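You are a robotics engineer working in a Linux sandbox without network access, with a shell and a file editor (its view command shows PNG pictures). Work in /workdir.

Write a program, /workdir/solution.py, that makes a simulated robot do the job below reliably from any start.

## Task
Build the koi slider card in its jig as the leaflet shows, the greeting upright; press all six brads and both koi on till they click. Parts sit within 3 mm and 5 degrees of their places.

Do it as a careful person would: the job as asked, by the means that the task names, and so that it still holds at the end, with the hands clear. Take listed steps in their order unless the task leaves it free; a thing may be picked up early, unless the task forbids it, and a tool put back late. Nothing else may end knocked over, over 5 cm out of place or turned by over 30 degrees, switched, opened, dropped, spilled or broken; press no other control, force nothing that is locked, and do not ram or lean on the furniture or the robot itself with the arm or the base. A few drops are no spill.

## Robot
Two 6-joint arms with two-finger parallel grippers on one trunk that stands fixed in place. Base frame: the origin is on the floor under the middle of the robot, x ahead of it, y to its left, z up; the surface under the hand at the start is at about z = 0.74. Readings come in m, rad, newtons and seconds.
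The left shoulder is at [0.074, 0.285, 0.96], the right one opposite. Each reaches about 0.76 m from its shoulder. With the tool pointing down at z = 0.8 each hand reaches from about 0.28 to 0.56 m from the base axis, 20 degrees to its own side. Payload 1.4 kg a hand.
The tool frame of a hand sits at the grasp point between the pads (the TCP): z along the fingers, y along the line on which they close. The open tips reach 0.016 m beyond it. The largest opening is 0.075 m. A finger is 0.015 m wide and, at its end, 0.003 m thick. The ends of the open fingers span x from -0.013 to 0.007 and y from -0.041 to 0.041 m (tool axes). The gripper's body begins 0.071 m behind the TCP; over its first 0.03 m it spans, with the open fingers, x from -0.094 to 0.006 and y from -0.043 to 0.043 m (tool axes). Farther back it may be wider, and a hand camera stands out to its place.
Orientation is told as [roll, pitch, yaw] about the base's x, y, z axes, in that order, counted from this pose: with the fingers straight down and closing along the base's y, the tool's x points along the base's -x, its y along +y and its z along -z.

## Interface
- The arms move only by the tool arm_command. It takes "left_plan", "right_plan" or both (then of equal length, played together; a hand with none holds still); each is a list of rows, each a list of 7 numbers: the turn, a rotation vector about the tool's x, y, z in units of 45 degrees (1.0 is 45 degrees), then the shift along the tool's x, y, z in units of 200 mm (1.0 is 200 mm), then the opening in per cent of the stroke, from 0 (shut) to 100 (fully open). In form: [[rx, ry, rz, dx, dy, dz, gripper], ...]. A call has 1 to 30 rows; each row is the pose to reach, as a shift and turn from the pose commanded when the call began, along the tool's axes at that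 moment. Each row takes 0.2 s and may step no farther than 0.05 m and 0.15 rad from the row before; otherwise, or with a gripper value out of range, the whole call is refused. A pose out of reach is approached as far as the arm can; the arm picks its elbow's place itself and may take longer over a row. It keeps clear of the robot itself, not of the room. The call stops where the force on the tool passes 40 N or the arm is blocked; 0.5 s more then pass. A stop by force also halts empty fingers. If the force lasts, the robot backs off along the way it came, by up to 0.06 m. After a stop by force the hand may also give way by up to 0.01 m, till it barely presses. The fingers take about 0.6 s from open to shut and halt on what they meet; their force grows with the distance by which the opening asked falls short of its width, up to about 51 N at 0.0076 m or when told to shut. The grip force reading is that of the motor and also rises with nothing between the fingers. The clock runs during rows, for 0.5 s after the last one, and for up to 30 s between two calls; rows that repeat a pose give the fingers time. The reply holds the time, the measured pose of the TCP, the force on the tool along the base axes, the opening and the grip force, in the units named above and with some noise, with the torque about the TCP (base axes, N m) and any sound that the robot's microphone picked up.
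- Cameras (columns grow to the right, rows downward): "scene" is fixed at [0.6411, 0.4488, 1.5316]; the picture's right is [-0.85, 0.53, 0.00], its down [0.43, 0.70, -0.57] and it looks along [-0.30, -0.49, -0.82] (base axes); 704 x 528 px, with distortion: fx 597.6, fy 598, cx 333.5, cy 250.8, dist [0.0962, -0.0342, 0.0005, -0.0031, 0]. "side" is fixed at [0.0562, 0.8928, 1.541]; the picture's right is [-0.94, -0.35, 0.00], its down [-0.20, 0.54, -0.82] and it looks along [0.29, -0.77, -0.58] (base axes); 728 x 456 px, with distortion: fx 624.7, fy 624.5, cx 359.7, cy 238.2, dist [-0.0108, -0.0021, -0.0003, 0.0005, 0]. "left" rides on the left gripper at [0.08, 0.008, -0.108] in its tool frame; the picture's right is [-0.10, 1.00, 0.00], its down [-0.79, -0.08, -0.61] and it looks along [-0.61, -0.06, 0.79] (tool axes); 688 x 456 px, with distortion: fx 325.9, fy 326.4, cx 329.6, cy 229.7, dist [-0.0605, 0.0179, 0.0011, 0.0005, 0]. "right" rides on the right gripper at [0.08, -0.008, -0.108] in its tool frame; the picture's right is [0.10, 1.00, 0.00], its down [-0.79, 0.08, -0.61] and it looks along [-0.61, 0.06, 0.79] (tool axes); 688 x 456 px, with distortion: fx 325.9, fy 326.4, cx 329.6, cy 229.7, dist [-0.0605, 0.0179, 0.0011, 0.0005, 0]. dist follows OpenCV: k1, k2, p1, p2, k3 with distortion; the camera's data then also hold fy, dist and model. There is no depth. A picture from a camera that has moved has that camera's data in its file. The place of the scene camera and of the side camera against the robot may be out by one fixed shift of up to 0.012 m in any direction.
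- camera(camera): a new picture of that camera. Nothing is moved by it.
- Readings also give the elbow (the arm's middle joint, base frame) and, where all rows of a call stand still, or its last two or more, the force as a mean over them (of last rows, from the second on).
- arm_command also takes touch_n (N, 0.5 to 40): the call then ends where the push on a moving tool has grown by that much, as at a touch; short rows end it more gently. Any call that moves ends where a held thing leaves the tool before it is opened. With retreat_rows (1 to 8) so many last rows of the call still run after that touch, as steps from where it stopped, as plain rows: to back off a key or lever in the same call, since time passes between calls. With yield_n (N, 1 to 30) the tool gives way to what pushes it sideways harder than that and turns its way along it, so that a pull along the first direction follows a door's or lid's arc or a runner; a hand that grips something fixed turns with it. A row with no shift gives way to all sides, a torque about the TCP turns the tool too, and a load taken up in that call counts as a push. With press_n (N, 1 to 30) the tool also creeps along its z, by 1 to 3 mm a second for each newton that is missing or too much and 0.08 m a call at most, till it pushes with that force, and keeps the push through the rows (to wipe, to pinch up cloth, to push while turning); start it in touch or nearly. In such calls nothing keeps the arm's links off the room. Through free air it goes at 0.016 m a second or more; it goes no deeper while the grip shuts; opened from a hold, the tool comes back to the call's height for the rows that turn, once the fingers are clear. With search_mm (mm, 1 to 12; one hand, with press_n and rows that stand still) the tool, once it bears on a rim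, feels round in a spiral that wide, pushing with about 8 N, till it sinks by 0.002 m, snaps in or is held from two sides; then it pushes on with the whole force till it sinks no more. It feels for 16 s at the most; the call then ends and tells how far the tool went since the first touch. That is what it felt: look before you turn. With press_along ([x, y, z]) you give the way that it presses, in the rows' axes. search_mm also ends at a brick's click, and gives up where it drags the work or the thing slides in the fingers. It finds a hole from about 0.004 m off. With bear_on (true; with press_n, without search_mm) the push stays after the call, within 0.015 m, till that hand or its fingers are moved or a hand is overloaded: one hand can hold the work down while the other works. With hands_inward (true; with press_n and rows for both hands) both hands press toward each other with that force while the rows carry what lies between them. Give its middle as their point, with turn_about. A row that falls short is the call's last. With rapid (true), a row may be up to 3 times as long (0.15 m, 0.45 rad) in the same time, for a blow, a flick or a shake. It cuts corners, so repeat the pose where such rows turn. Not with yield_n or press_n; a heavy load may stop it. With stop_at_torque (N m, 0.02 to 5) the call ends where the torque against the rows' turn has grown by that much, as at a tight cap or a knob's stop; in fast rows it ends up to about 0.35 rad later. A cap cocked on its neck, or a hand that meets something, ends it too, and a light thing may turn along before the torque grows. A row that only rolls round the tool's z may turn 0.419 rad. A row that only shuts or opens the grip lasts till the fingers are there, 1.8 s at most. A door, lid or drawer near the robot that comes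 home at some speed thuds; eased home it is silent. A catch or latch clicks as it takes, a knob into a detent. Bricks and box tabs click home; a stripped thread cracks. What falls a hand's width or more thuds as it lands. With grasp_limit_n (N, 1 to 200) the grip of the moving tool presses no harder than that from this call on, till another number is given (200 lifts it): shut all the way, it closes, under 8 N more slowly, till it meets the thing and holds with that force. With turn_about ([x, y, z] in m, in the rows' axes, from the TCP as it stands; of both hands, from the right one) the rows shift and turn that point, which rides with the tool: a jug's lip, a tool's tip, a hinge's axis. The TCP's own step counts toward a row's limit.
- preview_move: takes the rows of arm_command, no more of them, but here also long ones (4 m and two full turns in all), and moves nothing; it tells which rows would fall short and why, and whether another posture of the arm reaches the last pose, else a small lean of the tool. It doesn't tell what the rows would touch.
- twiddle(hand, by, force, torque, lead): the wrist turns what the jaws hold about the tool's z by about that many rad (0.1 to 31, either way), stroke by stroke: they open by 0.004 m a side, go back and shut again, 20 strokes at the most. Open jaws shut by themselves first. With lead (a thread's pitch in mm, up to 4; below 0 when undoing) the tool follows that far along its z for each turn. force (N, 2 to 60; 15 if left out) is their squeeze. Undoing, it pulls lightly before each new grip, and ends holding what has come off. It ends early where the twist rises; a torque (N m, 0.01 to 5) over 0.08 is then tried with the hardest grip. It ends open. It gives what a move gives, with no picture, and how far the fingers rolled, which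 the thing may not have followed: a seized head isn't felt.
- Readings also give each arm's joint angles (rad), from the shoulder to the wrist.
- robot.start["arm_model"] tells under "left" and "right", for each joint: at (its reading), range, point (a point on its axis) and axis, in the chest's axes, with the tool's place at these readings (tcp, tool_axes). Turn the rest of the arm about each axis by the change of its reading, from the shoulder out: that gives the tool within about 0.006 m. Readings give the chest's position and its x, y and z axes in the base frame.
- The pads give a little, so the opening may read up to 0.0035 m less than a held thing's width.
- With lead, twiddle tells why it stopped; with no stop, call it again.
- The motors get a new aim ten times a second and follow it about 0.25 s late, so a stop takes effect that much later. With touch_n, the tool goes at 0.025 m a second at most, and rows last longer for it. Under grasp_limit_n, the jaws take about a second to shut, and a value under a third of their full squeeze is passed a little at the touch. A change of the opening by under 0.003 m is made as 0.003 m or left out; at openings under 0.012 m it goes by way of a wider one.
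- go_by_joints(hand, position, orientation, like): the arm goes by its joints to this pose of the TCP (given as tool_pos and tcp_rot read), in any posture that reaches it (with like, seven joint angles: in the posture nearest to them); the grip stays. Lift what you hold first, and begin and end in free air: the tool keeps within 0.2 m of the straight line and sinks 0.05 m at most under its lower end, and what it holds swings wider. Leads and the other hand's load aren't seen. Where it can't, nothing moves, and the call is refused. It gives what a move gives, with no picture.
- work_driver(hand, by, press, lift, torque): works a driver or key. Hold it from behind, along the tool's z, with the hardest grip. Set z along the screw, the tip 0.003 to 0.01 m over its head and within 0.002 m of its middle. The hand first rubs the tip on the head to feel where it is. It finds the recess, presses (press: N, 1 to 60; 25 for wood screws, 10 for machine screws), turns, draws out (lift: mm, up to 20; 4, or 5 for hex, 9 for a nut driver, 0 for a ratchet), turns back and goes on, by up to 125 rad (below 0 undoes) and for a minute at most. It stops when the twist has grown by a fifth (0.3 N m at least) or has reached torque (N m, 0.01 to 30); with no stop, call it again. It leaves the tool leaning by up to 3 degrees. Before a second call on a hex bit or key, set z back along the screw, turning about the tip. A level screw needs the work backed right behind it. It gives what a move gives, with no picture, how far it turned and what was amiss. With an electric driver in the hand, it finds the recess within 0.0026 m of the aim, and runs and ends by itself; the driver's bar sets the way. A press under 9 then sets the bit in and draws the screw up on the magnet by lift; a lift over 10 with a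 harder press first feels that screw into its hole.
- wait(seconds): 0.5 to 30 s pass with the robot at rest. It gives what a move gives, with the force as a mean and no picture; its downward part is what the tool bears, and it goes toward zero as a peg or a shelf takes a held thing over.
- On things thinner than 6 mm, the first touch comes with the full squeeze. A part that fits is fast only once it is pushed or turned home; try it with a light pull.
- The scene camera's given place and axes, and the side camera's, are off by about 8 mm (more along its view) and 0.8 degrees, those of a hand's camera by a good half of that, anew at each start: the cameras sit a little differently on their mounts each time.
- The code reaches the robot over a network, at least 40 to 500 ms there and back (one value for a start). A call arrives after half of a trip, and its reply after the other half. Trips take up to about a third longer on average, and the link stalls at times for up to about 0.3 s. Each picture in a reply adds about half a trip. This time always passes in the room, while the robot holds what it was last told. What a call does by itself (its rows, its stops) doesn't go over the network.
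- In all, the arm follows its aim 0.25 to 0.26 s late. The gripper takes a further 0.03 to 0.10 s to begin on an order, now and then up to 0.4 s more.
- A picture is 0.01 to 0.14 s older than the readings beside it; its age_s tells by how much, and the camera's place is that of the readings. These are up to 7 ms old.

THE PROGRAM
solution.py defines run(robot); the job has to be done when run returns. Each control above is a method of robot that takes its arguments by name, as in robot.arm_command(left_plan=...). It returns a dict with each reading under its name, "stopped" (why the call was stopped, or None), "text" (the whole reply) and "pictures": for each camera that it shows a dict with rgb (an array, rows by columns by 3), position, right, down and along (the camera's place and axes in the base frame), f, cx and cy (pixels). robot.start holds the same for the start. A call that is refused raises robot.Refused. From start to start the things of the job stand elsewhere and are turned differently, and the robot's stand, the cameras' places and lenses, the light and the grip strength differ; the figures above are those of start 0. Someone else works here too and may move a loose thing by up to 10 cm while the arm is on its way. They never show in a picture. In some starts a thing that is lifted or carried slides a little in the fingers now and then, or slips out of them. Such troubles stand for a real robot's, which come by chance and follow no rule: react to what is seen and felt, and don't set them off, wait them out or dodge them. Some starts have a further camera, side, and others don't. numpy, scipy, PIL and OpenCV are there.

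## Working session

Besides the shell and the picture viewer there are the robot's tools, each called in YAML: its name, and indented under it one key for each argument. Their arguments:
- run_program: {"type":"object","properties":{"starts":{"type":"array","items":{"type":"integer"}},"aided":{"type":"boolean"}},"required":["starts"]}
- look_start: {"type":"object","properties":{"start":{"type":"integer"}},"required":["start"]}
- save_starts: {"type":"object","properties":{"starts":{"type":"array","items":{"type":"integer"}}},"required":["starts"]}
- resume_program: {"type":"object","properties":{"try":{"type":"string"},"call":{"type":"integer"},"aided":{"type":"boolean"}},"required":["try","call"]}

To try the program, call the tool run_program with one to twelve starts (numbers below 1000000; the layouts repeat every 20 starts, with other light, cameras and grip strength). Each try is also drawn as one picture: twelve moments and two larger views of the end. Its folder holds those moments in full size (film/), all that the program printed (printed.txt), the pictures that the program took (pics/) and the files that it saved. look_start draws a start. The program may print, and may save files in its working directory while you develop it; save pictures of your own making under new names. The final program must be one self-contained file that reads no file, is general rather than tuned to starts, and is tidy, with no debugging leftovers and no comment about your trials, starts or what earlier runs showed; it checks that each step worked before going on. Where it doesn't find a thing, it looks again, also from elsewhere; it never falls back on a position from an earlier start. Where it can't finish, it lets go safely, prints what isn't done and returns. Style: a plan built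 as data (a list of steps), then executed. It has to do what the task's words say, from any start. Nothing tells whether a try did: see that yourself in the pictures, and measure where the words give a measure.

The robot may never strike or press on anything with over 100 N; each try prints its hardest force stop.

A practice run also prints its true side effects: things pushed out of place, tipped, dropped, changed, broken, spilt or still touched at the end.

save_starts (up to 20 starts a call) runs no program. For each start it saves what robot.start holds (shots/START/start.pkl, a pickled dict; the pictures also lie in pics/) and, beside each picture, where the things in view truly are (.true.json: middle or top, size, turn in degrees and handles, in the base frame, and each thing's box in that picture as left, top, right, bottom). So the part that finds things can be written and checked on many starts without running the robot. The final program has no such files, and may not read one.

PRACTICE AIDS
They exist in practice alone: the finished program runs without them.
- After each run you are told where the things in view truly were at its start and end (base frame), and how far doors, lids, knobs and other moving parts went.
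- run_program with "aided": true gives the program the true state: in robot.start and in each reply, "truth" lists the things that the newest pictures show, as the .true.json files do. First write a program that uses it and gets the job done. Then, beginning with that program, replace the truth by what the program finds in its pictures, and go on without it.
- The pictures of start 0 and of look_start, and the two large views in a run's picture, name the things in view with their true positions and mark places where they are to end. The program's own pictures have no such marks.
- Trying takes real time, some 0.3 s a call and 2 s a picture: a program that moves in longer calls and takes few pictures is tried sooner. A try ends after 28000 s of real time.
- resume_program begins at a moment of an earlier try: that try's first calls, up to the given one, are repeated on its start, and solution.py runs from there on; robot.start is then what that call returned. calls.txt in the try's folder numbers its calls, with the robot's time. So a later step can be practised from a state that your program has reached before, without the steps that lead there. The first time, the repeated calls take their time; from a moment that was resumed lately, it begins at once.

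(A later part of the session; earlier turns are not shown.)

```bash
cd /workdir/src; cat e_scene.py
```

```text
# ---------------------------------------------------------------- finding things

@dataclass(frozen=True)
class Kind:
    count: int
    width: float                 # across which it is gripped
    turns: float                 # the turn after which it looks the same; 0 if round
    heights: tuple               # at which it may lie
    tips: tuple                  # how far over its underside the fingertips may end, best first
    offsets: tuple = (0,)        # where along its length it may be gripped
    drop: float = 0.0            # how far over its seat it may be let go

    @property
    def long(self):
        return len(self.offsets) > 1


LOW, RACKED = (0, -BOARD_THICK), (RAIL_TOP, 0, -BOARD_THICK)
ALONG, BESIDE_NOTCH = (0, -22, 22, -32, 32, -45, 45, -60, 60), (-29, 29, -45, 45, -60, 60)
KINDS = {
    'strip': Kind(3, 16, np.pi, RACKED, (-1, 0.8), ALONG, 9),
    'mint band': Kind(1, 42, 2 * np.pi, RACKED, (-1, 0.6), BESIDE_NOTCH, 6.5),
    'teal band': Kind(1, 42, np.pi, RACKED, (-1, 0.6), BESIDE_NOTCH, 6.5),
    'blue band': Kind(1, 42, 2 * np.pi, RACKED, (-1, 0.6), BESIDE_NOTCH, 6.5),
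    'banner': Kind(1, 20, np.pi, RACKED, (-1, 0.6), ALONG, 3.5),
    'lily pad': Kind(2, 33.6, 0, RACKED, (-1, 0.6), drop=3.5),
    'koi': Kind(2, 23.6, 2 * np.pi, (8,) + LOW, (4, 5), (-4,)),
    'slider': Kind(2, 10, 0, LOW, (5.5,)),
    'brad': Kind(6, 14, 0, LOW, (1.5, 3.5, 5)),
}
WORK_AREA = ((BOARD_X[0] - 120, LEAFLET_FOOT), (BOARD_Y[0] - 120, BOARD_Y[1] + 120))
BRAD_MIDDLE = (0, 0, 4.5)
# A brad stands, lies on its head, lies on its side or leans on an edge; each with how unlikely that is.
BRAD_RESTS = [(np.eye(3), 0), (turn((np.pi, 0, 0)), 3)] + [
    (turn((0, 0, yaw)) @ turn((slant, 0, 0)), odds)
    for slant, odds in ((np.pi / 2, 4), (0.7, 8)) for yaw in np.radians(np.arange(0, 360, 10))]
LEVEL = spread(20, 20, 0.3, 0.002, 0.002, 0.3)
# Tool poses from which the left hand looks the board over: x, y, z, yaw, lean. The right mirrors them.
SURVEY = [(-60, 60, 190, 0, 0), (-130, 230, 170, 0, 0.2), (-40, 320, 130, 0, -0.25),
          (-40, 260, 150, 1.57, 0), (-40, 110, 130, 1.57, 0.3), (0, 20, 70, 1.57, -0.3),
          (-40, 90, 130, -1.57, -0.3), (0, -20, 70, -1.57, 0.3), (-150, 60, 70, -0.8, 0), (20, 60, 70, 0, -0.4)]


def lay_brad(outlines, heights, relief):
    """The misfit and the pose of the resting brad that suits these outlines best."""
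    turns, odds = map(np.array, zip(*BRAD_RESTS))
    corners, found = turns @ SHAPES['brad'][0][0].T, []
    slope = np.vstack([weights @ normals for normals, _, weights in outlines])
    misses = np.vstack([weights @ (offsets - (normals @ corners).max(2)).T for normals, offsets, weights in outlines])
    for height in heights:
        z = height - corners[:, 2].min(1)
        rest = misses - slope[:, 2:] * z
        xy = np.linalg.lstsq(slope[:, :2], rest, rcond=None)[0]
        under = relief.at((xy.T + (turns @ BRAD_MIDDLE)[:, :2])[:, None] + ring(4)) - height
        borne = (np.abs(under).min(1) < 1.5) & (under.max(1) < 2.5)
        misfit = ((slope[:, :2] @ xy - rest) ** 2).sum(0) / len(outlines) + odds + 20 * ~borne
        k = misfit.argmin()
        found.append((misfit[k], frame((*xy[:, k], z[k]), Rotation.from_matrix(turns[k]).as_rotvec())))
    return min(found, key=lambda option: option[0])


class Scene:
    """What lies where on the board, as the hands' cameras have shown it."""

    def __init__(self, robot):
        self.robot = robot
        self.arms = [Arm(robot, 'left'), Arm(robot, 'right')]
        self.jig = Thing('jig', jig(), np.eye(4))
        self.loose, self.built = [], []
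        self.held, self.in_hand, self.working, self.located = None, None, None, False
        self.lost = None

    @property
    def things(self):
        return [self.jig] + self.built + self.loose

    def park(self, arm):
        """Draws the arm in, over its end of the board or in front of its shoulder."""
        sign = 1 if arm.side == 'left' else -1
        aside = sign * put(inv(arm.stand), (0, 380 * sign, 0))[1] if self.located else 0
        self.rise(arm, 110)
        arm.travel(arm.stand @ tool_pose((230, np.clip(aside, 300, 440) * sign, TABLE_HEIGHT + 250)))

    def rise(self, arm, height):
        """Lifts the tool straight up to this height, or as near to it as the arm reaches."""
        tool = arm.tool
        goals = np.array([raised(tool, lift) for lift in np.arange(height - tool[2, 3], 2, -10)])
        if len(goals):
            reached = arm.solve(goals, arm.angles, arm.true)[1]
            if reached.any():
                arm.move(goals[reached][0])

    def use(self, arm):
        if self.working not in (arm, None):
            self.park(self.working)
        self.working = arm

    def find_board(self):
        """Finds the card roughly; if the first pictures miss it, again with the arms drawn in."""
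        pictures = self.robot.start['pictures']
        for _ in range(3):
            hits = []
            for picture in pictures.values():
                view = View(picture)
                view.pose = self.arms[0].stand @ view.pose
                hits.append(view.find_card(((50, 950), (-650, 650)), np.radians(np.arange(-40, 41, 4))))
            score, pose = max(hits, key=lambda hit: hit[0])
            self.located = score > 0.6
            for arm in self.arms:
                if self.located:
                    arm.stand = inv(pose) @ arm.stand
                self.park(arm)
            if self.located:
                return
            pictures = {name: self.robot.camera(camera=name)['pictures'][name] for name in pictures}
        raise Trouble('the base card is not in sight')

    def look(self, arm):
        """Takes a picture with the hand's camera and finds that camera's pose from it."""
        view = arm.picture()
        if arm.width > STROKE - 1 and len(arm.eyes) < 9:
            arm.sight_fingers(view)
        view.hide(arm.hand())
        view.hide(arm.ledge())
        expected, doubt = view.pose, arm.camera_doubt()
        if not arm.records:
            score, pose = view.find_card(((-220, 220), (-220, 220)), np.radians(np.arange(-12, 13, 2)))
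            if score < 0.45:
                return None
            view.pose = inv(pose) @ view.pose
        self.follow_hand(arm)
        view.balance(self.things)
        unsure = 8 * np.sqrt(np.trace(doubt[:3, :3]))
        fit = view.fit(self.things, [self.jig] + self.built, view, doubt,
                       [reach for reach in (25, 15, 9, 5) if reach < unsure] + [4, 3], expected)
        if fit.seen > 30 and fit.support > 0.5:
            arm.learn(fit)
        elif unsure > 20:
            return None
        else:
            view.pose = expected
        self.follow_hand(arm)
        return view

    def follow_hand(self, arm):
        if self.held:
            self.held.pose = arm.tool @ self.in_hand

    def others(self, part):
        return [thing for thing in self.things if thing is not part]

    def fit_part(self, view, part, doubt, reaches):
        if not KINDS[part.kind].turns:
            doubt = doubt * np.outer(*[(1, 1, 1, 1, 1, 0.001)] * 2)
        return view.fit(self.others(part) + [part], [part], part, doubt, reaches)

    def measure(self, view, part, relief):
        """Fits a level part to the picture at each height where something bears it; keeps the best."""
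        start, best = part.pose, Fit(part.pose, np.zeros((6, 6)), 0, 0.0)
        footprint = np.linspace(0, 0.8, 25)[:, None, None] * put(inv(start), part.corners())
        ray = put(start, (0, 0, 3)) - view.pose[:3, 3]
        heights = {*KINDS[part.kind].heights, round(float(relief.at(put(start, footprint)).max()))}
        for height in sorted(heights, key=lambda height: abs(height - start[2, 3])):
            part.pose = moved(start, ray * (height - start[2, 3]) / ray[2])
            fit = self.fit_part(view, part, LEVEL, (12, 6, 3, 3))
            under = relief.at(put(part.pose, footprint))
            borne = np.abs(under - height).min() < 2.5 and under.max() < height + 2.5
            if not borne:
                fit.support *= 0.7
            if fit.support * fit.seen / (fit.seen + 5) >= best.support * best.seen / (best.seen + 5) * 1.05:
                best = fit
            if borne and fit.support > 0.9:
                break
        part.pose = best.pose
        if part.kind == 'banner' and self.sure(best) and view.reading_way(part.pose) < -0.05:
            part.pose = part.pose @ frame(vector=(0, 0, np.pi))
        return best

    @staticmethod
    def sure(fit):
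        return (fit.seen >= 25 and fit.support > 0.65
                and np.linalg.eigvalsh(inv(inv(fit.information + inv(LEVEL))[:2, :2]))[0] > 2)

    def missing(self):
        kinds = [thing.kind for thing in self.things]
        return [name for name, kind in KINDS.items() if kinds.count(name) < kind.count]

    def update(self, view):
        """Measures the loose parts anew, forgets those that are gone and adds those not known yet."""
        self.update_brads(view)
        for part in [part for part in self.loose if part.kind != 'brad' and part is not self.held]:
            seen, before = len(view.edges(self.things, [part])[0]), part.pose
            if seen >= max(25, 0.5 * part.seen):
                fit = self.measure(view, part, Relief(self.others(part)))
                if self.sure(fit):
                    part.seen = fit.seen
                else:
                    part.pose = before
                    if fit.support < 0.4 and seen >= 35:
                        self.loose.remove(part)
        for name in self.missing():
            if name != 'brad':
                self.discover(view, name)

    def update_brads(self, view):
        """Gives each outline of a brad to the known brad that it suits, or to a new one."""
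        brads = [part for part in self.loose if part.kind == 'brad' and part is not self.held]
        rest = [thing for thing in self.things if thing not in brads]
        relief, sighted = Relief(rest), []
        for place, outline in view.brads(rest):
            near = [brad for brad in brads if norm(brad.pose[:2, 3] - place[:2]) < 30 and brad not in sighted]
            heights = {*LOW, *relief.at(place + np.c_[ring(8), np.zeros(24)])}
            options = [(*lay_brad(brad.outlines[-7:] + [outline], heights, relief), brad) for brad in near]
            misfit, pose, brad = min(options, key=lambda option: option[0], default=(np.inf, None, None))
            if misfit > 45:
                (misfit, pose), brad = lay_brad([outline], heights, relief), Thing('brad', SHAPES['brad'], None)
            inside = all(low < at < high for at, (low, high) in zip(pose[:2, 3], WORK_AREA))
            if misfit < 45 and inside and all(norm(gap(other.pose, pose)[:2]) > 9 for other in sighted):
                brad.pose = pose
                brad.outlines.append(outline)
                sighted.append(brad)
        for brad in sighted:
            if brad not in brads:
                self.loose = [part for part in self.loose if part in sighted or part not in brads
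                              or norm(gap(part.pose, brad.pose)[:2]) > 11] + [brad]

    def discover(self, view, name):
        kind = KINDS[name]
        grain, step = (2.5, 5) if kind.long else (1.5, 15)
        yaws = np.arange(-kind.turns / 2, kind.turns / 2 + 0.01, np.radians(step))
        for pose in view.spot(SHAPES[name], self.things, kind.heights[0], WORK_AREA, yaws, grain):
            part = Thing(name, SHAPES[name], pose)
            fit = self.measure(view, part, Relief(self.things))
            if self.sure(fit) and name in self.missing() and not any(
                    other.kind == name and norm(view.project(other.pose[:3, 3]) - view.project(part.pose[:3, 3])) < 14
                    for other in self.things):
                part.seen = fit.seen
                self.loose.append(part)

    def viewpoint(self, arm, x, y, z, yaw, lean):
        """The survey's pose, drawn in towards the shoulder as far as the arm needs."""
        sign = 1 if arm.side == 'left' else -1
        pose = tool_pose((x, y * sign, z), yaw * sign, lean)
        inward = (put(arm.stand, arm.points[0] + (230, 0, 0)) - pose[:3, 3]) * (1, 1, 0)
        goals = [moved(pose, inward * share) for share in np.linspace(0, 1, 11)]
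        reached = arm.postures(goals)[1]
        return goals[reached.argmax()] if reached.any() else None

    def views_of(self, point):
        """Yields pictures of a point from up to three sides."""
        yaws = np.radians(np.arange(-180, 180, 30))
        relief, points = Relief(self.things + [self.arms[0].ledge()], 5), hand_points(STROKE)
        choices = []
        for arm, lean in itertools.product(self.arms, (0, -0.5, 0.5)):
            tools = aloft([tool_pose(point, yaw, lean) for yaw in yaws], points, 60)
            tools[:, :2, 3] -= tools[:, :2, 2] * ((tools[:, 2, 3] - point[2]) / -tools[:, 2, 2])[:, None]
            costs = posture_costs(arm, tools, relief.room(tools, np.vstack([points, SIGHT])) > 3)
            choices += [(cost + 2 * (arm is not self.working), yaw, arm, tool)
                        for cost, yaw, tool in zip(costs, yaws, tools) if cost < np.inf]
        for _ in range(3):
            if choices:
                _, yaw, arm, tool = min(choices, key=lambda choice: choice[0])
                choices = [choice for choice in choices if choice[2] is arm and choice[3] is not tool]
                choices = [(cost + 2 * max(np.cos(other - yaw), 0), other, arm, tool) for cost, other, _, tool in choices]
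                self.use(arm)
                self.rise(arm, 60)
                arm.opening = STROKE
                arm.travel(tool)
                view = self.look(arm)
                if view:
                    yield view

    def look_around(self, point):
        for view in self.views_of(point):
            self.update(view)

    def survey(self, sought=None):
        """Looks the whole board over, or only till no part of the sought kind is missing."""
        for arm in sorted(self.arms, key=lambda arm: arm is not self.working):
            self.use(arm)
            self.rise(arm, 70)
            arm.opening = STROKE
            for station in SURVEY:
                goal = self.viewpoint(arm, *station)
                if goal is not None:
                    arm.travel(goal)
                    view = self.look(arm)
                    if view and len(arm.records) > 1:
                        self.update(view)
                        if sought and sought not in self.missing():
                            return
```

```bash
cd /workdir/src; cat f_plan.py
```

```text
# ---------------------------------------------------------------- choosing a move

CARRY_HEIGHT = 42
GAP_TO_PICK, GAP_TO_LEAVE, GREATEST_DROP = 8, 5, 4
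SPINS = np.array([frame(vector=(0, 0, spin)) for spin in np.radians(np.arange(0, 360, 15))])
# Tilts in degrees at which a brad is let go to right it, and the cost of the work that is then left.
RIGHTING = {0: 0, 15: 0.1, 28: 0.4, 90: 4, 100: 4.3, 108: 4.8}


@dataclass
class Move:
    arm: Arm
    part: Thing
    hold: np.ndarray             # the tool's pose in the part's frame
    seat: np.ndarray             # the part's pose at the end
    cost: float
    final: bool = False          # else the part is only set down, to be gripped anew
    origin: np.ndarray = None    # the part's pose when it was gripped


def tilt_cost(lean, roll):
    return 0.4 * abs(lean) + 1.5 * np.maximum(lean, 0) ** 2 + 2.6 * abs(roll)


def level_holds(name):
    """Yields the holds for a level part and their costs, tilt by tilt of the tool, the most upright first."""
    kind = KINDS[name]
    sides = np.radians(np.arange(0, 360, 15)) if name == 'lily pad' else (np.pi / 2, -np.pi / 2)
    tilts = itertools.product(np.radians(np.arange(-40, 51, 10)), np.radians(np.arange(-18, 19, 6)))
    for lean, roll in sorted(tilts, key=lambda angles: tilt_cost(*angles)):
        found = []
        for side, offset, (rank, tip) in itertools.product(sides, kind.offsets, enumerate(kind.tips)):
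            pose = tool_pose((0, 0, 0), side, lean, roll)
            ends = put(pose, [[(x, s * kind.width / 2, 16) for x in (-3.7, 5.4)] for s in (-1, 1)])
            corner = ends[:, ends[0, :, 2].argmin()]
            middle = (ends.mean((0, 1)) + corner.mean(0) * abs(lean)) / (1 + abs(lean))
            pose = moved(pose, (-middle[0], offset - middle[1], tip - corner[:, 2].max()))
            end = put(inv(pose), (0, 87 * np.sign(pose[1, 0]), 3))
            end_unseen = kind.long and 80 - end[0] < 0.1 * (108 + end[2])
            found.append((pose, abs(offset) / 100 + rank + end_unseen))
        yield tilt_cost(lean, roll), *map(np.array, zip(*found))


def turning_holds():
    """Holds on a brad's middle, across its axis, from all round the closing line."""
    holds = np.array([tool_pose(BRAD_MIDDLE, np.pi / 2, lean) @ frame((-1, 0, -12.5))
                      for lean in np.radians(np.arange(0, 360, 5))])
    return [(0, holds, np.zeros(len(holds)))]


def alike(name, poses):
    """These poses and, of a slider or a brad, all turns of them about its axis."""
    poses = np.reshape(poses, (-1, 1, 4, 4))
    return (poses @ SPINS if name in ('slider', 'brad') else poses).reshape(-1, 4, 4)


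def aloft(tools, points, height=CARRY_HEIGHT):
    """The tool poses lifted till these points, in the tool's frame, are all that high."""
    tools = np.array(tools)
    tools[..., 2, 3] = height - (tools[..., 2, :3] @ points.T).min(-1)
    return tools


def posture_costs(arm, tools, usable):
    """What it costs the arm to take each of these tool poses and the pose above it."""
    costs = np.full(len(tools), np.inf)
    usable = usable & (tools[:, 2, 2] < -0.5) & (abs(tools[:, 2, 1]) < 0.33) & (arm.leeway(tools) > -35)
    if usable.any():
        tools = np.vstack([tools[usable], aloft(tools[usable], hand_points(STROKE))])
        angles, reached = arm.postures(tools)
        cramped = np.clip((10 - arm.leeway(tools)) / 25, 0, None)
        slack = np.minimum(angles - arm.limits[:, 0], arm.limits[:, 1] - angles).min(1)
        stretch = np.clip((0.9 - angles[:, 2]) / 0.4, 0, None) ** 2
        cost = np.clip(0.25 - slack, 0, 1) + stretch + cramped + 0.05 * np.abs(angles[:, 5])
        for failed in arm.failures:
            cost += 0.6 * (norm(gap(tools, failed) * (1, 1, 1, 50, 50, 50), axis=1) < 15)
        cost[~reached] = np.inf
        costs[usable] = cost.reshape(2, -1).max(0)
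    return costs


def hand_cost(tools):
    return tilt_cost(np.arctan2(-tools[:, 2, 0], -tools[:, 2, 2]), np.arcsin(tools[:, 2, 1].clip(-1, 1))) / 2


def release_costs(arm, tools, relief, width, greatest_drop):
    """What it costs to let go at these tool poses, or as far above them as the fingers need."""
    points = np.vstack([hand_points(width + more) for more in (0, GAP_TO_LEAVE)])
    drop, upright = np.full(len(tools), np.inf), tools[:, 2, 2] < -0.5
    drop[upright] = np.clip(0.5 - relief.room(tools[upright], points), 0, None)
    tools, usable = tools.copy(), drop <= greatest_drop
    tools[usable, 2, 3] += drop[usable]
    return posture_costs(arm, tools, usable) + drop / 10 + hand_cost(tools)


def grip_costs(arm, tools, reliefs, width, usable):
    """What it costs to grip at these tool poses; it costs more where it is tight or out of sight."""
    points = np.vstack([hand_points(width + more) for more in (0, GAP_TO_PICK)])
    usable, (close, wide) = usable & (tools[:, 2, 2] < -0.5), reliefs
    usable[usable] = close.room(tools[usable], points) > 0.4
    costs = posture_costs(arm, tools, usable)
    usable = costs < np.inf
    costs[usable] += 1.0 * (wide.room(tools[usable], points) < 0.4) + 1.5 * (wide.room(tools[usable], SIGHT) < 0)
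    return 0.6 * costs + hand_cost(tools)


def choose_move(scene, starts, seats, holds, greatest_drop, seat_costs=0.0, least=np.inf):
    """The cheapest way for one arm to take a part from one of its poses in starts to one of the seats."""
    width, ledge, best = KINDS[next(iter(starts)).kind].width, scene.arms[0].ledge(), None
    around = {part: [Relief(scene.others(part) + [ledge], margin) for margin in (1, 4)] for part in starts}
    at_seat = Relief([thing for thing in scene.things if thing not in starts or len(starts) > 1] + [ledge], 1)
    for floor, ways, way_costs in holds:
        if floor > least:
            break
        releases = seats[:, None] @ ways
        for arm in scene.arms:
            placing = release_costs(arm, releases.reshape(-1, 4, 4), at_seat, width, greatest_drop)
            placing = (placing.reshape(len(seats), -1).T + seat_costs).T
            rest = placing.min(0) + way_costs + 0.1 * (arm is not scene.working)
            for part, poses in starts.items() if rest.min() < least else ():
                grips = poses[:, None] @ ways
                costs = grip_costs(arm, grips.reshape(-1, 4, 4), around[part], width, np.tile(rest < least, len(poses)))
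                costs = costs.reshape(len(poses), -1) + rest
                i, j = np.unravel_index(costs.argmin(), costs.shape)
                hold = inv(part.pose) @ grips[i, j]
                seat = releases[placing[:, j].argmin(), j] @ inv(hold)
                cost = costs[i, j] + norm(gap(part.pose, seat)[:2]) / 2000
                if cost < least:
                    best, least = Move(arm, part, hold, seat, cost), cost
    return best


def carry(scene, parts, seats, greatest_drop, least=np.inf):
    name = parts[0].kind
    return choose_move(scene, {part: alike(name, part.pose) for part in parts}, alike(name, seats),
                       level_holds(name), greatest_drop, least=least)


def free_places(scene, part):
    """Level poses at which the part can be set down: in the racks, or where the arms reach the board best."""
    kind, others = KINDS[part.kind], scene.others(part)
    corners = np.vstack([corners for corners, _ in part.solids])
    footprint = (np.linspace(0, 1, 25)[:, None, None] * corners).reshape(-1, 3)
    relief = Relief(others, 12 if kind.long else 22)
    places = [frame((x, y, 0)) for x in range(-175, 71, 35) for y in range(-315, 316, 35)]
    places = [place for place in places if relief.at(put(place, footprint)).max() <= 0]
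    chosen = []
    for side in (-1, 1):
        handy = put(scene.arms[0].base, (390, 130 * side, TABLE_HEIGHT))
        places.sort(key=lambda place: norm(place[:3, 3] - handy))
        chosen, places = chosen + places[:2], places[2:]
    relief = Relief(others, 12)
    for (near, far), y in RACKS if kind.long else ():
        racked = [frame((x, y - 20 * np.sign(y), RAIL_TOP)) for x in np.arange(near + kind.width / 2, far - 30, 10)]
        chosen += [place for place in racked if relief.at(put(place, footprint)).max() <= RAIL_TOP + 0.5][:4:3]
    return chosen


def righting_move(scene, brad):
    """Stands a tipped brad up, or lays it ready for that; if no grip allows either, moves it as it lies."""
    places = free_places(scene, brad)
    ends = [(frame(place[:3, 3], (0, 0, np.radians(yaw))) @ frame(vector=(np.radians(slant * sign), 0, 0)), cost)
            for place in places[::2] for sign in (-1, 1) for slant, cost in RIGHTING.items()
            for yaw in (range(0, 360, 30) if slant < 45 else (90, 270))]
    seats, costs = map(np.array, zip(*ends))
    seats[:, 2, 3] = -(seats[:, 2, :3] @ brad.solids[0][0].T).min(1)
    move = choose_move(scene, {brad: alike('brad', brad.pose)}, seats, turning_holds(), GREATEST_DROP, costs)
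    if move:
        return move
    rise = put(brad.pose, BRAD_MIDDLE)[2] - brad.corners()[:, 2].min() - BRAD_MIDDLE[2]
    standing = frame(put(brad.pose, BRAD_MIDDLE) - BRAD_MIDDLE)
    return choose_move(scene, {brad: alike('brad', standing)}, alike('brad', [raised(place, rise) for place in places]),
                       level_holds('brad'), GREATEST_DROP)


def next_move(scene, parts, seat):
    """The move to the seat or, where that is awkward or can't be made, the one that prepares it."""
    name = parts[0].kind
    level = [part for part in parts if name != 'brad' or tilt(part.pose) < 0.2]
    direct = level and carry(scene, level, [seat], KINDS[name].drop)
    if direct:
        direct.final = True
        if direct.cost < 1.5:
            return direct
    stops = [Thing(name, SHAPES[name], place) for place in free_places(scene, parts[0])] if level else []
    while stops:
        onward = carry(scene, stops, [seat], KINDS[name].drop, direct.cost - 0.9 if direct else np.inf)
        if not onward:
            break
        first = carry(scene, level, [onward.part.pose], GREATEST_DROP)
        if first:
            return first
        stops.remove(onward.part)
    return direct or next(filter(None, (righting_move(scene, part) for part in parts if part not in level)), None)
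```

```bash
cd /workdir/src; cat g_job.py
```

```text
# ---------------------------------------------------------------- the job

@dataclass(frozen=True)
class Step:
    kind: str
    where: str
    seat: tuple
    click: bool = False


def pin(row, end, height):
    return ROWS[row], PIN_Y[end], height


PLAN = (
    [Step('strip', f'on the {row} pins', (x, 0, CARD_TOP)) for row, x in ROWS.items()]
    + [Step('slider', f'in the {lane} lane', (x, 0, CARD_TOP)) for lane, x in LANES.items()]
    + [Step(f'{colour} band', f'on the {row} strip', (ROWS[row], 0, 7))
       for colour, row in (('mint', 'far'), ('teal', 'middle'), ('blue', 'near'))]
    + [Step('lily pad', f'on the far {end} pin', pin('far', end, 10)) for end in PIN_Y]
    + [Step('banner', 'on the near pins', (ROWS['near'], 0, 10))]
    + [Step('brad', f'on the {row} {end} pin', pin(row, end, 10 if row == 'middle' else 13), click=True)
       for row in ROWS for end in PIN_Y]
    + [Step('koi', f'on the {lane} slider', (x, 0, 10), click=True) for lane, x in LANES.items()]
)
ATTEMPTS = 10
GRIP_FORCE, PRESS_FORCES = 30, (10, 14, 17, 20, 23, 26, 29, 32)
# Shifts, along the fingers' width and their closing line, with which a part is tried on its pins.
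FEELERS = ((0, 0), (0, 0), (1.3, 0), (-1.3, 0), (0, 1.3), (0, -1.3), (2.6, 0), (-2.6, 0))
# How a part may have moved in the fingers, along the tool's axes.
STEADY, SLID = spread(1, 0.5, 0.4, 0.006, 0.006, 0.01), spread(6, 0.5, 4, 0.01, 0.12, 0.015)
NEARBY = spread(2, 2, 0.3, 0.002, 0.002, 0.03)
PLACE_TOLERANCE, TURN_TOLERANCE = 2.2, np.radians(3)


class Job(Scene):

    def clear_height(self, tool):
        points = hand_points(STROKE)
        if self.held:
            corners = put(self.in_hand @ inv(self.held.pose), self.held.corners())
            points = np.vstack([hand_points(KINDS[self.held.kind].width), corners])
        return aloft(tool, points)

    def lift(self, arm):
        self.rise(arm, self.clear_height(arm.tool)[2, 3])

    def watch(self, arm):
        view = self.look(arm)
        if view is None:
            raise Trouble('the board is not in sight')
        return view

    # Picking

    def confirm(self, arm, part, reaches):
        """Measures the part that is to be gripped anew; it must still be where it was.

        A hidden part, or a tipped brad that glares, is left to the grip to confirm.
        """
        view, before = self.watch(arm), part.pose
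        fit = self.fit_part(view, part, LEVEL, reaches)
        if fit.seen < 10 or fit.support < 0.5 and tilt(before) > 0.2:
            part.pose = before
        elif fit.support < 0.5 or norm(gap(before, part.pose) * (1, 1, 1, 0, 0, 60)) > 4:
            part.pose = before
            self.forget(part)
            self.update(view)
            raise Trouble(f'the {part.kind} is not where it was')

    def pick(self, move):
        arm, part, kind = move.arm, move.part, KINDS[move.part.kind]
        self.use(arm)
        self.lift(arm)
        arm.opening = STROKE
        arm.travel(self.clear_height(part.pose @ move.hold))
        self.confirm(arm, part, (12, 6, 3, 3))
        arm.opening = kind.width + GAP_TO_PICK + 12
        arm.lower(raised(part.pose @ move.hold, 16), 8)
        self.confirm(arm, part, (6, 3, 3))
        arm.opening = kind.width + GAP_TO_PICK
        if arm.lower(part.pose @ move.hold, 4) > 2:
            raise Trouble(f'something is in the way beside the {part.kind}')
        arm.grip(0, grasp_limit_n=GRIP_FORCE)
        if abs(arm.width + 1 - kind.width) > 3:
            raise Trouble(f'the grip on the {part.kind} failed')
        self.fit_part(self.watch(arm), part, NEARBY, (6, 3, 3))
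        self.held, self.in_hand, move.origin = part, inv(arm.tool) @ part.pose, part.pose

    def holds(self, arm):
        return arm.width + 4 > KINDS[self.held.kind].width

    def check_held(self, arm):
        """Finds how the part lies in the fingers: it may have slid along them or swung between them."""
        part = self.held
        if not self.holds(arm):
            raise Trouble(f'the {part.kind} slipped out')
        view, axes = self.watch(arm), np.kron(np.eye(2), arm.tool[:3, :3])
        start = part.pose
        fit = self.fit_part(view, part, axes @ STEADY @ axes.T, (5, 3, 3))
        if fit.support < 0.9:
            part.pose = start
            slid = self.fit_part(view, part, axes @ SLID @ axes.T, (20, 12, 6, 3, 3))
            fit = slid if slid.support * slid.seen > 1.2 * fit.support * fit.seen + 3 else fit
        part.pose = fit.pose
        self.in_hand = inv(arm.tool) @ part.pose

    # Placing

    def carry_to(self, arm, seat):
        if arm.tool[2, 3] + 12 < self.clear_height(arm.tool)[2, 3]:
            arm.move(raised(arm.tool, 12), pace=4)
        self.lift(arm)
        arm.travel(self.clear_height(seat @ inv(self.in_hand)))

    def hover(self, arm, seat, height):
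        """Brings the held part this high over the seat; gives the tool's pose at the seat and the drop that the fingers need."""
        self.check_held(arm)
        arm.lower(raised(seat, height) @ inv(self.in_hand), 5)
        self.check_held(arm)
        goal, leaving = seat @ inv(self.in_hand), hand_points(KINDS[self.held.kind].width + GAP_TO_LEAVE)
        return goal, max(0.5, 0.5 - Relief(self.others(self.held), 1).room(goal[None], leaving)[0])

    def let_go(self, arm):
        """Opens the fingers as wide as there is room for, and lifts them off."""
        around, openings = Relief(self.others(self.held), 2), arm.width + 1 + GAP_TO_LEAVE + np.arange(0, 21, 4)
        free = np.cumprod([around.room(arm.tool[None], hand_points(opening))[0] > 1 for opening in openings[1:]])
        arm.grip(min(openings[free.sum()], STROKE))
        self.held = None
        self.lift(arm)
        arm.grip(STROKE)

    def set_down(self, arm, place):
        part = self.held
        self.carry_to(arm, place)
        goal, drop = self.hover(arm, place, 14)
        arm.lower(raised(goal, drop), 3)
        self.let_go(arm)
        part.pose, part.outlines = place, []

    def insert(self, arm, seat, click):
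        """Brings the held part over its seat and down onto its pins or post."""
        entry = {'slider': 7, 'koi': 16}.get(self.held.kind, PIN_TOP) - seat[2, 3]
        self.carry_to(arm, seat)
        closing = arm.tool[:2, 1] / norm(arm.tool[:2, 1])
        for along, across in FEELERS:
            shift = along * closing[::-1] * (1, -1) + across * closing
            goal, drop = self.hover(arm, moved(seat, (*shift, 0)), entry + 10)
            drop *= not click
            left = drop + arm.lower(raised(goal, drop), 2.2, guided=entry - drop)
            if left < entry - (1.7 if click else 2.5):
                return
            arm.move(raised(goal, entry + 18), pace=4)
        raise Trouble(f'the {self.held.kind} does not go on')

    def press_home(self, arm):
        arm.grip(0, grasp_limit_n=200)
        try:
            for force in PRESS_FORCES:
                if 'snap' in arm.sounds or 'click' in arm.sounds:
                    return
                arm.press(put(arm.tool, self.in_hand[:3, 3]), force)
            raise Trouble(f'the {self.held.kind} does not click')
        finally:
            arm.press(arm.tool[:3, 3], 0)

    def centre(self, arm, seat):
        """Slides the gripped koi, which is fast on its slider, to the middle of its lane."""
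        koi = self.held
        for _ in range(5):
            view, miss = self.watch(arm), gap(seat, koi.pose)
            koi.pose = moved(seat, miss * (1, 1, 0, 0, 0, 1))
            self.fit_part(view, koi, NEARBY, (8, 4, 3, 3))
            self.in_hand, miss = inv(arm.tool) @ koi.pose, gap(koi.pose, seat) * (0, 1, 0, 0, 0, 1)
            if abs(miss[1]) < 0.4 * PLACE_TOLERANCE and abs(miss[5]) < 0.5 * TURN_TOLERANCE:
                break
            goal = moved(koi.pose, miss) @ inv(self.in_hand)
            arm.glide(moved(arm.command, gap(arm.reading, arm.aim(goal))), 1, still=2)

    def sits(self, arm, part, seat):
        """Whether a picture shows the released part at its seat. Pins leave a part either there or far off."""
        pinned, part.pose = part.kind not in ('slider', 'koi'), seat
        fit = self.fit_part(self.watch(arm), part, NEARBY, (4, 3) if pinned else (10, 5, 3, 3))
        miss = gap(seat, part.pose)
        if pinned or fit.seen < 10:
            part.pose = seat
        if fit.seen >= 10 and fit.support < 0.45:
            self.forget(part)
            return False
        return pinned or norm(miss[:2]) < PLACE_TOLERANCE and abs(miss[5]) < TURN_TOLERANCE

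    def place(self, move, step):
        arm, part, seat = move.arm, move.part, move.seat
        arm.sounds = ''
        self.insert(arm, seat, step.click)
        if step.click:
            self.press_home(arm)
        if part.kind == 'koi':
            seat = frame(step.seat)
            self.centre(arm, seat)
        self.let_go(arm)
        if part.kind == 'brad':
            part.pose = seat
        elif not self.sits(arm, part, seat) and not step.click:
            raise Trouble(f'the {part.kind} does not sit right')
        self.loose = [thing for thing in self.loose if thing is not part]
        self.built.append(part)

    # Steps

    def seat_for(self, step):
        if step.kind != 'koi':
            return frame(step.seat)
        slider = min((part for part in self.built if part.kind == 'slider'),
                     key=lambda part: abs(part.pose[0, 3] - step.seat[0]))
        return frame((*slider.pose[:2, 3], step.seat[2]))

    def choose(self, step):
        """The next move for this step; it looks for the part again if none is known that can be moved."""
        def best():
            parts = [part for part in self.loose if part.kind == step.kind]
            return parts and next_move(self, parts, self.seat_for(step))
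        move = best()
        if not move:
            self.survey(step.kind)
            move = best()
        if move and step.kind == 'brad' and len(move.part.outlines) < 3:
            self.look_around(put(move.part.pose, BRAD_MIDDLE))
            move = best()
        return move

    def forget(self, part):
        self.loose.remove(part)
        self.lost = part.pose

    def recover(self, move):
        """Frees the hand after a failure, and looks where a part may have got to."""
        arm = move.arm
        arm.failures.append((move.seat if self.held else move.part.pose) @ move.hold)
        if self.held and self.holds(arm):
            self.set_down(arm, move.origin)
        else:
            if self.held:
                self.follow_hand(arm)
                self.forget(self.held)
            self.let_go(arm)
        if self.lost is not None:
            place, self.lost = self.lost[:3, 3] * (1, 1, 0), None
            self.look_around(place)

    def do(self, step):
        """Works at a step till its part sits; tells whether it does."""
        failed, searches = None, 0
        for _ in range(ATTEMPTS):
            try:
                if failed:
                    self.recover(failed)
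                    failed = None
                failed = move = self.choose(step)
                if not move:
                    searches += 1
                    if searches == 2:
                        break
                    continue
                self.pick(move)
                if move.final:
                    self.place(move, step)
                    return True
                self.set_down(move.arm, move.seat)
                failed = None
            except Trouble as trouble:
                print(f'{step.kind} {step.where}: {trouble}')
        return False

    def withdraw(self):
        """Lets go of what is still held, as low as can be, and clears the hands."""
        arm = self.working
        if self.held:
            room = Relief(self.others(self.held), 2).room(np.eye(4)[None], self.held.corners())[0]
            arm.lower(raised(arm.tool, 1 - room), 3)
            self.let_go(arm)
        if arm:
            self.park(arm)


def run(robot):
    job, left = Job(robot), list(PLAN)
    try:
        job.find_board()
        job.survey()
        while left and job.do(left[0]):
            left.pop(0)
        job.withdraw()
    except Trouble as trouble:
        print(trouble)
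    for step in left:
        print(f'not done: {step.kind} {step.where}')
```

```bash
cd /workdir/src; sed -n 255,272p c_view.py; cat ../tmp/dev.py; cat ../tmp/x_job.py; cat ../tmp/tr.sh ../tmp/lg.sh ../tmp/brief.sh; ls /workdir /workdir/tries | head -80
```

```text
        return max(hits, key=lambda hit: hit[0])

    def spot(self, solids, known, height, area, yaws, grain):
        """Poses at which a level shape explains the picture better than the known things, best first."""
        corners = np.vstack([corners for corners, _ in solids])
        xs, ys, pixels, seen, visible = self.plan_view(area, height + corners[:, 2].mean(), grain)
        numbers, _, colours = self.draw(known)
        expected = colours[self.sample(numbers, pixels)]
        unexplained = np.minimum(colour_gap(seen, expected), 8)
        names = list(dict.fromkeys(colour for _, colour in solids if colour not in ('any', 'shade', 'peach')))
        evidence = []
        for colour in np.float32([COLOURS[name] for name in names]):
            gain = unexplained - np.minimum(colour_gap(seen, colour), 8)
            evidence.append(np.clip(gain / np.clip(colour_gap(expected, colour), 1.5, 5), -1, 1) * visible)
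        half, scores = int((norm(corners[:, :2], axis=1).max() + 8) / grain), []
        for yaw in yaws:
            shape = stencil(solids, names, yaw, grain, half)
            inner, outer = (cv2.dilate(shape, np.ones((2 * int(mm / grain) + 1,) * 2)) > 0 for mm in (3, 7))
import pickle, time, os, builtins
np.set_printoptions(precision=2,suppress=True,linewidth=170)
LOG=[]; T0=time.time()
def log(*a):
    LOG.append('%3d '%REC.n+' '.join(str(x) for x in a))
class Recorder:
    def __init__(s,robot):
        s.r=robot; s.start=robot.start; s.Refused=robot.Refused; s.calls=[]; s.n=0; s.truth=robot.start.get('truth')
    def __getattr__(s,name):
        def f(**kw):
            s.n+=1; rep=getattr(s.r,name)(**kw)
            lite=dict(rep)
            if 'pictures' in rep: lite['pictures']={k:{a:b for a,b in v.items() if a!='rgb'} for k,v in rep['pictures'].items()}
            if rep.get('truth'): s.truth=rep['truth']
            s.calls.append((name,kw,lite))
            extra=[l for l in rep['text'].split('\n') if not l.startswith(('left_','right_','time','chest','left joints','right joints','head pan'))]
            if name!='camera' and extra: log('   >>',' | '.join(extra)[:300])
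            return rep
        return f
def fs(v): return '['+' '.join('%g'%(x+0) for x in np.round(v,1))+']'
def f6(d): return fs(np.asarray(d)*([1,1,1,1e3,1e3,1e3] if len(d)==6 else 1))
def p6(T): return fs(np.r_[T[:3,3],np.degrees(Rotation.from_matrix(T[:3,:3]).as_euler('xyz'))])
_learn=Arm.learn
def learn(self,fit):
    before=self.modelled(self.angles[None],self.faults)[0][0]; b2=self.tool; _learn(self,fit)
    log('cam',self.side,'seen',fit.seen,'sup %.2f'%fit.support,'model err',f6(gap(before,self.tool)),'local err',f6(gap(b2,self.tool)[:3]))
Arm.learn=learn
_run=globals().get('run')
def dev(robot,body):
    global REC
    REC=Recorder(robot)
    try: body(REC)
    except Exception:
        import traceback; log(traceback.format_exc()); print('EXC',traceback.format_exc()[-300:])
    finally:
        log('cpu %.0f real %.0f'%(time.process_time(),time.time()-T0))
        if not type(robot).__name__=='Replay':
            pickle.dump(({k:v for k,v in robot.start.items()},REC.calls),open('rec.pkl','wb')); open('log.txt','w').write('\n'.join(LOG)+'\n')
OFF=None
def tru(part):
    if not REC.truth: return ''
    global OFF
    if OFF is None:
        c=[t for t in REC.start['truth'] if 'banner' in t['name']] or None
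        if c is None: return ''
        OFF=np.array(c[0]['centre'])*1000-(-160,245,11.5)
    key={'strip':'strip','mint band':'mint','teal band':'teal','blue band':'blue'}.get(part.kind,part.kind)
    c=part.corners(); loc=put(inv(part.pose),c); mid=put(part.pose,(loc.min(0)+loc.max(0))/2)
    ts=[t for t in REC.truth if key in t['name']]
    if not ts: return ''
    t=min(ts,key=lambda t:norm(np.array(t['centre'])*1000-OFF-mid)); d=np.array(t['centre'])*1000-OFF-mid
    return '' if norm(d)>30 else 'TRUE-est %s %s'%(f6(d),'y%.0f t%.0f'%(t.get('yaw',0),t.get('tilt',0)))
def wrap(cls,name,after,before=None):
    f=getattr(cls,name)
    def g(self,*a,**k):
        b=before(self,*a,**k) if before else None
        r=f(self,*a,**k); after(self,r,b,*a,**k); return r
    setattr(cls,name,g)
DEPTH=[0]
def _b(self,*a,**k): DEPTH[0]+=1
def _a(self,r,b,view): DEPTH[0]-=1; log('  update missing',self.missing())
wrap(Scene,'update',_a,_b)
def _a(self,r,b,view,part,doubt,reaches):
    if not DEPTH[0]: log('  fit',part.kind,'seen',r.seen,'sup %.2f'%r.support,p6(part.pose),'moved',f6(gap(b,part.pose)),tru(part))
wrap(Scene,'fit_part',_a,lambda s,v,p,d,r:p.pose)
wrap(Arm,'lower',lambda s,r,b,g,*a,**k:log('  lower left %.1f'%r,'calls',REC.n-b,'miss',f6(gap(s.tool,g)),'lag %.1f'%gap(s.command,s.reading)[2],'Fz',s.push),lambda *a,**k:REC.n)
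wrap(Arm,'press',lambda s,r,b,p,f:log('  press',f,'F',s.reply[s.side+'_force'],'tool',p6(s.tool@DOWN),'w %.1f'%s.width))
wrap(Arm,'grip',lambda s,r,b,o,**k:log('  grip',o,'width %.1f'%s.width,'force',s.reply[s.side+'_grasp_force']))
_cm=next_move
def next_move(scene,parts,seats,*a,**k):
    t=time.process_time(); m=_cm(scene,parts,seats,*a,**k)
    if m is None: log('=== no move',parts[0].kind)
    else: log('===',m.part.kind,m.arm.side,'at',p6(m.part.pose),'final' if m.final else 'RELAY','cost %.2f'%m.cost,'grip',p6(m.part.pose@m.hold@DOWN),'seat',p6(m.seat),'release',p6(m.seat@m.hold@DOWN),'%.1fs'%(time.process_time()-t))
    return m
_init=Job.__init__
def _i(self,robot):
    global S
    S=self; _init(self,robot)
Job.__init__=_i
def _a(s,r,b,*a):
    for t in s.loose if not a else []: log('   known',t.kind,p6(t.pose),t.seen,tru(t))
wrap(Scene,'survey',_a)
STATES={}
class _P(pickle.Pickler):
    def persistent_id(s,o):
        if isinstance(o,Recorder): return 'robot'
        if isinstance(o,type) and o.__name__ in('Job','Arm','Thing','Move'): return o.__name__
    def reducer_override(s,o):
        if type(o).__name__ in('Job','Arm','Thing','Move'): return (copyreg._reconstructor,(type(o),object,None),o.__dict__)
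        return NotImplemented
class _U(pickle.Unpickler):
    def persistent_load(s,p): return REC if p=='robot' else globals()[p]
import io,copyreg,zlib,base64
def _b(self,step):
    keep=[a.reply for a in self.arms]
    for a in self.arms: a.reply={k:v for k,v in a.reply.items() if k not in('pictures','truth')}
    b=io.BytesIO(); _P(b).dump((self,OFF)); STATES[PLAN.index(step)]=(REC.n,b.getvalue()); log('##### step',PLAN.index(step),step.kind,step.where)
    for a,r in zip(self.arms,keep): a.reply=r
    if type(REC.r).__name__!='Replay': pickle.dump(STATES,open('states.pkl','wb'))
wrap(Job,'do',lambda *a:None,_b)
def resumed(robot):
    global S,OFF
    S,OFF=_U(io.BytesIO(zlib.decompress(base64.b64decode(BLOB)))).load()
    for t in S.things[1:]: t.solids=SHAPES[t.kind]
    for step in PLAN[FIRST:LAST]:
        if not S.do(step): print('not done',step); break
_print=print
def print(*a): log('PRINT',*a)
_run=run
def run(robot): dev(robot,resumed if 'BLOB' in globals() else _run)

#!/bin/bash
# tr.sh RUN : troubles of all starts of a run
for d in /workdir/runs/$1_start*; do echo "-- $(basename $d) $(grep -c 'not done' $d/log.txt) left; $(tail -1 $d/log.txt)"; grep -E "PRINT|Traceback|Error|no move" $d/log.txt | grep -v "not done" | sed 's/PRINT //; s/the commanded pose.*//; s/(stopped in row//; s/ was stopped//' | uniq -f1 | cut -c1-${2:-130} | head -${3:-14}; done
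#!/bin/bash
# lg.sh DIR from to [all]
awk -v a=$2 -v b=$3 '$1>=a && $1<=b' /workdir/runs/$1/log.txt | { [ -n "$4" ] && cat || grep -v "stops so far: [0-9]*\(, the hardest at [0-9]* N\)\?$\| cam \|update missing\|grip 75\|PRINT"; } | sed 's/  */ /g; s/the commanded pose.*//; s/ moved / mv /; s/TRUE-est/T/' | cut -c1-150
#!/bin/bash
# brief.sh DIR : steps, moves, troubles
grep -E "#####|===|PRINT|Traceback|Error|>> .*(stop|reach|thud|left the)|cpu" /workdir/runs/$1/log.txt | cut -c1-${2:-200}
/workdir:
pics
runs
shots
solution.py
src
start0
tmpls: cannot access '/workdir/tries': No such file or directory
```

```bash
cd /workdir/tmp; cat rp.py vw.py ins.py trace.py slides.py; cat ../src/resume.py; df -h /workdir | tail -1; nproc
```

```text
"""rp(dir, step, stop): replay from the saved state of a step with the run's own or the present solution."""
import glob,pickle,cv2,sys,types,io,os
from replay import Replay,End
def rp(d,step,stop=None,patch=None,src=None):
    d='/workdir/runs/'+d
    m=types.ModuleType('sol'); sys.modules['sol']=m; exec(compile(open(src or '/workdir/solution.py').read(),'solution.py','exec'),m.__dict__)
    if patch: patch(m)
    R=Replay(d,stop); m.REC=m.Recorder(R)
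    try:
        if step<0: m.S=m.Job(m.REC); m.S.find_board(); m.S.survey(); step=0
        else:
            n,b=pickle.load(open(d+'/states.pkl','rb'))[step]
            R.files=R.files[sum(len(r.get('pictures',{})) for _,_,r in R.calls[:n]):]; R.i=m.REC.n=n
            m.S,m.OFF=m._U(io.BytesIO(b)).load()
        for st in m.PLAN[step:]:
            if not m.S.do(st): break
    except End: pass
    return m
def show(m,name='m1.png',view=None,wanted=None,zoom=None,scale=2):
    from ov import overlay
    return overlay(None,view,m.S.things,wanted or m.S.things,scale,zoom)
"""vw.py DIR step calls [crop radius px] : overlays of looks as they stand at the next call"""
from rp import *
import numpy as np
from ov import overlay
from mont import mont
d,step,calls=sys.argv[1],int(sys.argv[2]),eval(sys.argv[3]); R=int(sys.argv[4]) if len(sys.argv)>4 else 0; out={}
def patch(m):
    op=m.Arm.picture; state={}
    def pic(self):
        v=op(self); state.update(v=v,n=m.REC.n,a=self); return v
    m.Arm.picture=pic; og=m.Recorder.__getattr__
    def ga(s,name):
        if state.get('n') in calls and state['n'] not in out:
            im=overlay(m,state['v'],m.S.things,None,max(1,200//R) if R else 1,(m.put(state['a'].tool,(0,0,14)),R) if R else None); cv2.putText(im,str(state['n']),(5,20),0,0.7,(0,255,255),2); out[state['n']]=im
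        return og(s,name)
    m.Recorder.__getattr__=ga
m=rp(d,step,max(calls)+1,patch,src=None if os.environ.get('NEW') else f'/workdir/runs/{d}/solution.py'); mont([out[c] for c in calls if c in out],'m1.png',3 if R else 2)
if os.environ.get('LOG'): print('\n'.join(l for l in m.LOG if int(l.split()[0]) in calls))
import sys,glob,re
for d in sorted(glob.glob(f'/workdir/runs/{sys.argv[1]}_start*')):
    L=[l.rstrip() for l in open(d+'/log.txt') if 'stops so far' not in l or 'stopped' in l or 'heard' in l]; cur=''; fits=[]
    for i,l in enumerate(L):
        if '===' in l and 'release' in l:
            w=l.split(); rel=re.search(r'release \[(.*?)\]',l).group(1).split(); cur='%s %s r%.0f l%.0f y%.0f'%(w[2][:4],w[3][0] if w[3] in('left','right') else w[4][0],*map(float,rel[3:])); seat=re.search(r'seat \[(.*?)\]',l).group(1).split()[:2]
        if '  fit' in l: fits.append(l)
        if 'lower left' in l and cur[:4] in sys.argv[2].split(',') and i+1<len(L) and int(re.search(r'calls (\d+)',l).group(1))>=5 and float(re.search(r'lag (\S+)',l).group(1))>5:
            n=l.split()[0]; nx=[]
            for x in L[i+1:i+14]:
                if '  fit' in x or '===' in x: break
                nx.append(x)
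            pr=[x.split()[2] for x in nx if ' press' in x and x.split()[2]!='0']; res='SNAP@'+pr[-1] if any('snap' in x for x in nx) and pr else 'FAIL@'+pr[-1] if pr else 'retry'
            ff=[f for f in fits if f.split()[0]==fits[-1].split()[0]]
            fs=' '.join('%s/%s%s'%(re.search(r'seen (\d+)',f).group(1),re.search(r'sup (\S+)',f).group(1),(re.search(r'est (\[.*?\])',f) or ['',''])[1]) for f in ff)
            print(d.split('start')[1],n,cur,','.join(seat),re.sub(r'calls \d+ miss |Fz.*','',l.split('lower left ')[1]),res,fs)
import sys,re,pickle,numpy as np
from core import *
def trace(d,n):
    st,C=pickle.load(open(f'/workdir/runs/{d}/rec.pkl','rb'))
    l=[l for l in open(f'/workdir/runs/{d}/log.txt') if l.split()[0]==str(n) and 'lower left' in l][0]
    left=float(l.split()[3]); k=int(re.search(r'calls (\d+)',l).group(1)); miss=np.array(re.search(r'miss \[(.*?)\]',l).group(1).split(),float); lag=float(re.search(r'lag (\S+)',l).group(1))
    side='left' if 'left_plan' in C[n-1][1] else 'right'
    I=[n-k]+list(range(n-k,n)); P=np.array([C[i][2][side+'_tool_pos'] for i in I])*1000; F=np.array([C[i][2][side+'_force'] for i in I])
    dz=[0]
    for i in range(n-k,n):
        R=(frame((0,0,0),Rotation.from_euler('xyz',C[i][2][side+'_tcp_rot']).as_rotvec())@DOWN)[:3,:3]; dz.append((R@np.array(C[i][1][side+'_plan'][-1][3:6]))[2]*200)
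    cz=np.cumsum(dz); L=P[:,2]-cz; L+=lag-L[-1]; E=P-P[-1]-miss[:3]
    print(d[4:],n,' '.join('%.1f(%.0f,%.0f|%.1f,%.1f)'%(e[2],l,f[2],e[0],e[1]) for e,l,f in zip(E,L,F) if e[2]<14))
for a in sys.argv[1:]:
    d,n=a.split('@'); trace(d.replace('_','_start'),int(n))
import sys,glob,re,numpy as np
V=lambda s:np.array(s.split(),float)
for d in sorted(glob.glob(f'/workdir/runs/{sys.argv[1]}_start*')):
    held=False; n=0; ev=[]
    def flush():
        if ev and max(np.linalg.norm(e[1]-ev[0][1]*[0,0,1]) if 1 else 0 for e in ev)>2.2: print(d.split('start')[1],kind,'l%s'%lean,' '.join('%s:%s%s'%(e[0],str(e[1].round(1).tolist()).replace(' ',''),e[2]) for e in ev[:4]))
    for l in open(d+'/log.txt'):
        if '===' in l and 'grip' in l: flush(); ev=[]; held=False; kind=l.split()[2]; g=re.search(r'grip \[(.*?)\]',l).group(1).split(); r=re.search(r'release \[(.*?)\]',l).group(1).split(); lean='%s y%s>%s'%(g[4],g[5],r[5]); last=None
        if ' grip 0 ' in l and not ev: held=True; n+=1
        if re.search(r' grip [1-9]',l) or ' press' in l: held=False
        if held and '  fit' in l and 'TRUE' in l and l.split()[0]!=last:
            last=l.split()[0]; T=V(re.search(r'est \[(.*?)\]',l).group(1)); mv=V(re.search(r'moved \[(.*?)\]',l).group(1))[:3]
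            ev.append((last,T+mv*bool(ev),l.split()[-1]))
    flush(); print('   ',d[-8:],n,'grips')
import sys,pickle,zlib,base64,os
d,k=sys.argv[1],int(sys.argv[2]); last=int(sys.argv[3]) if len(sys.argv)>3 else 99; first=int(sys.argv[4]) if len(sys.argv)>4 else k
n,b=pickle.load(open(f'/workdir/runs/{d}/states.pkl','rb'))[k]
total=len([l for l in open(f'/workdir/runs/{d}/calls.txt') if l.split() and l.split()[0].rstrip(':.').isdigit()]); own=len(pickle.load(open(f'/workdir/runs/{d}/rec.pkl','rb'))[1]) if os.path.exists(f'/workdir/runs/{d}/rec.pkl') else total
open('/workdir/tmp/x_blob.py','w').write(f"FIRST,LAST={first},{last}\nBLOB={base64.b64encode(zlib.compress(b))!r}\n")
os.system('cd /workdir/src; python3 build.py ../tmp/dev.py ../tmp/x_job.py ../tmp/x_blob.py '+' '.join(sys.argv[5:])); print('resume at call',n+total-own,total,own)
/dev/vda        252G  3.4G   78G   5% /
2
```

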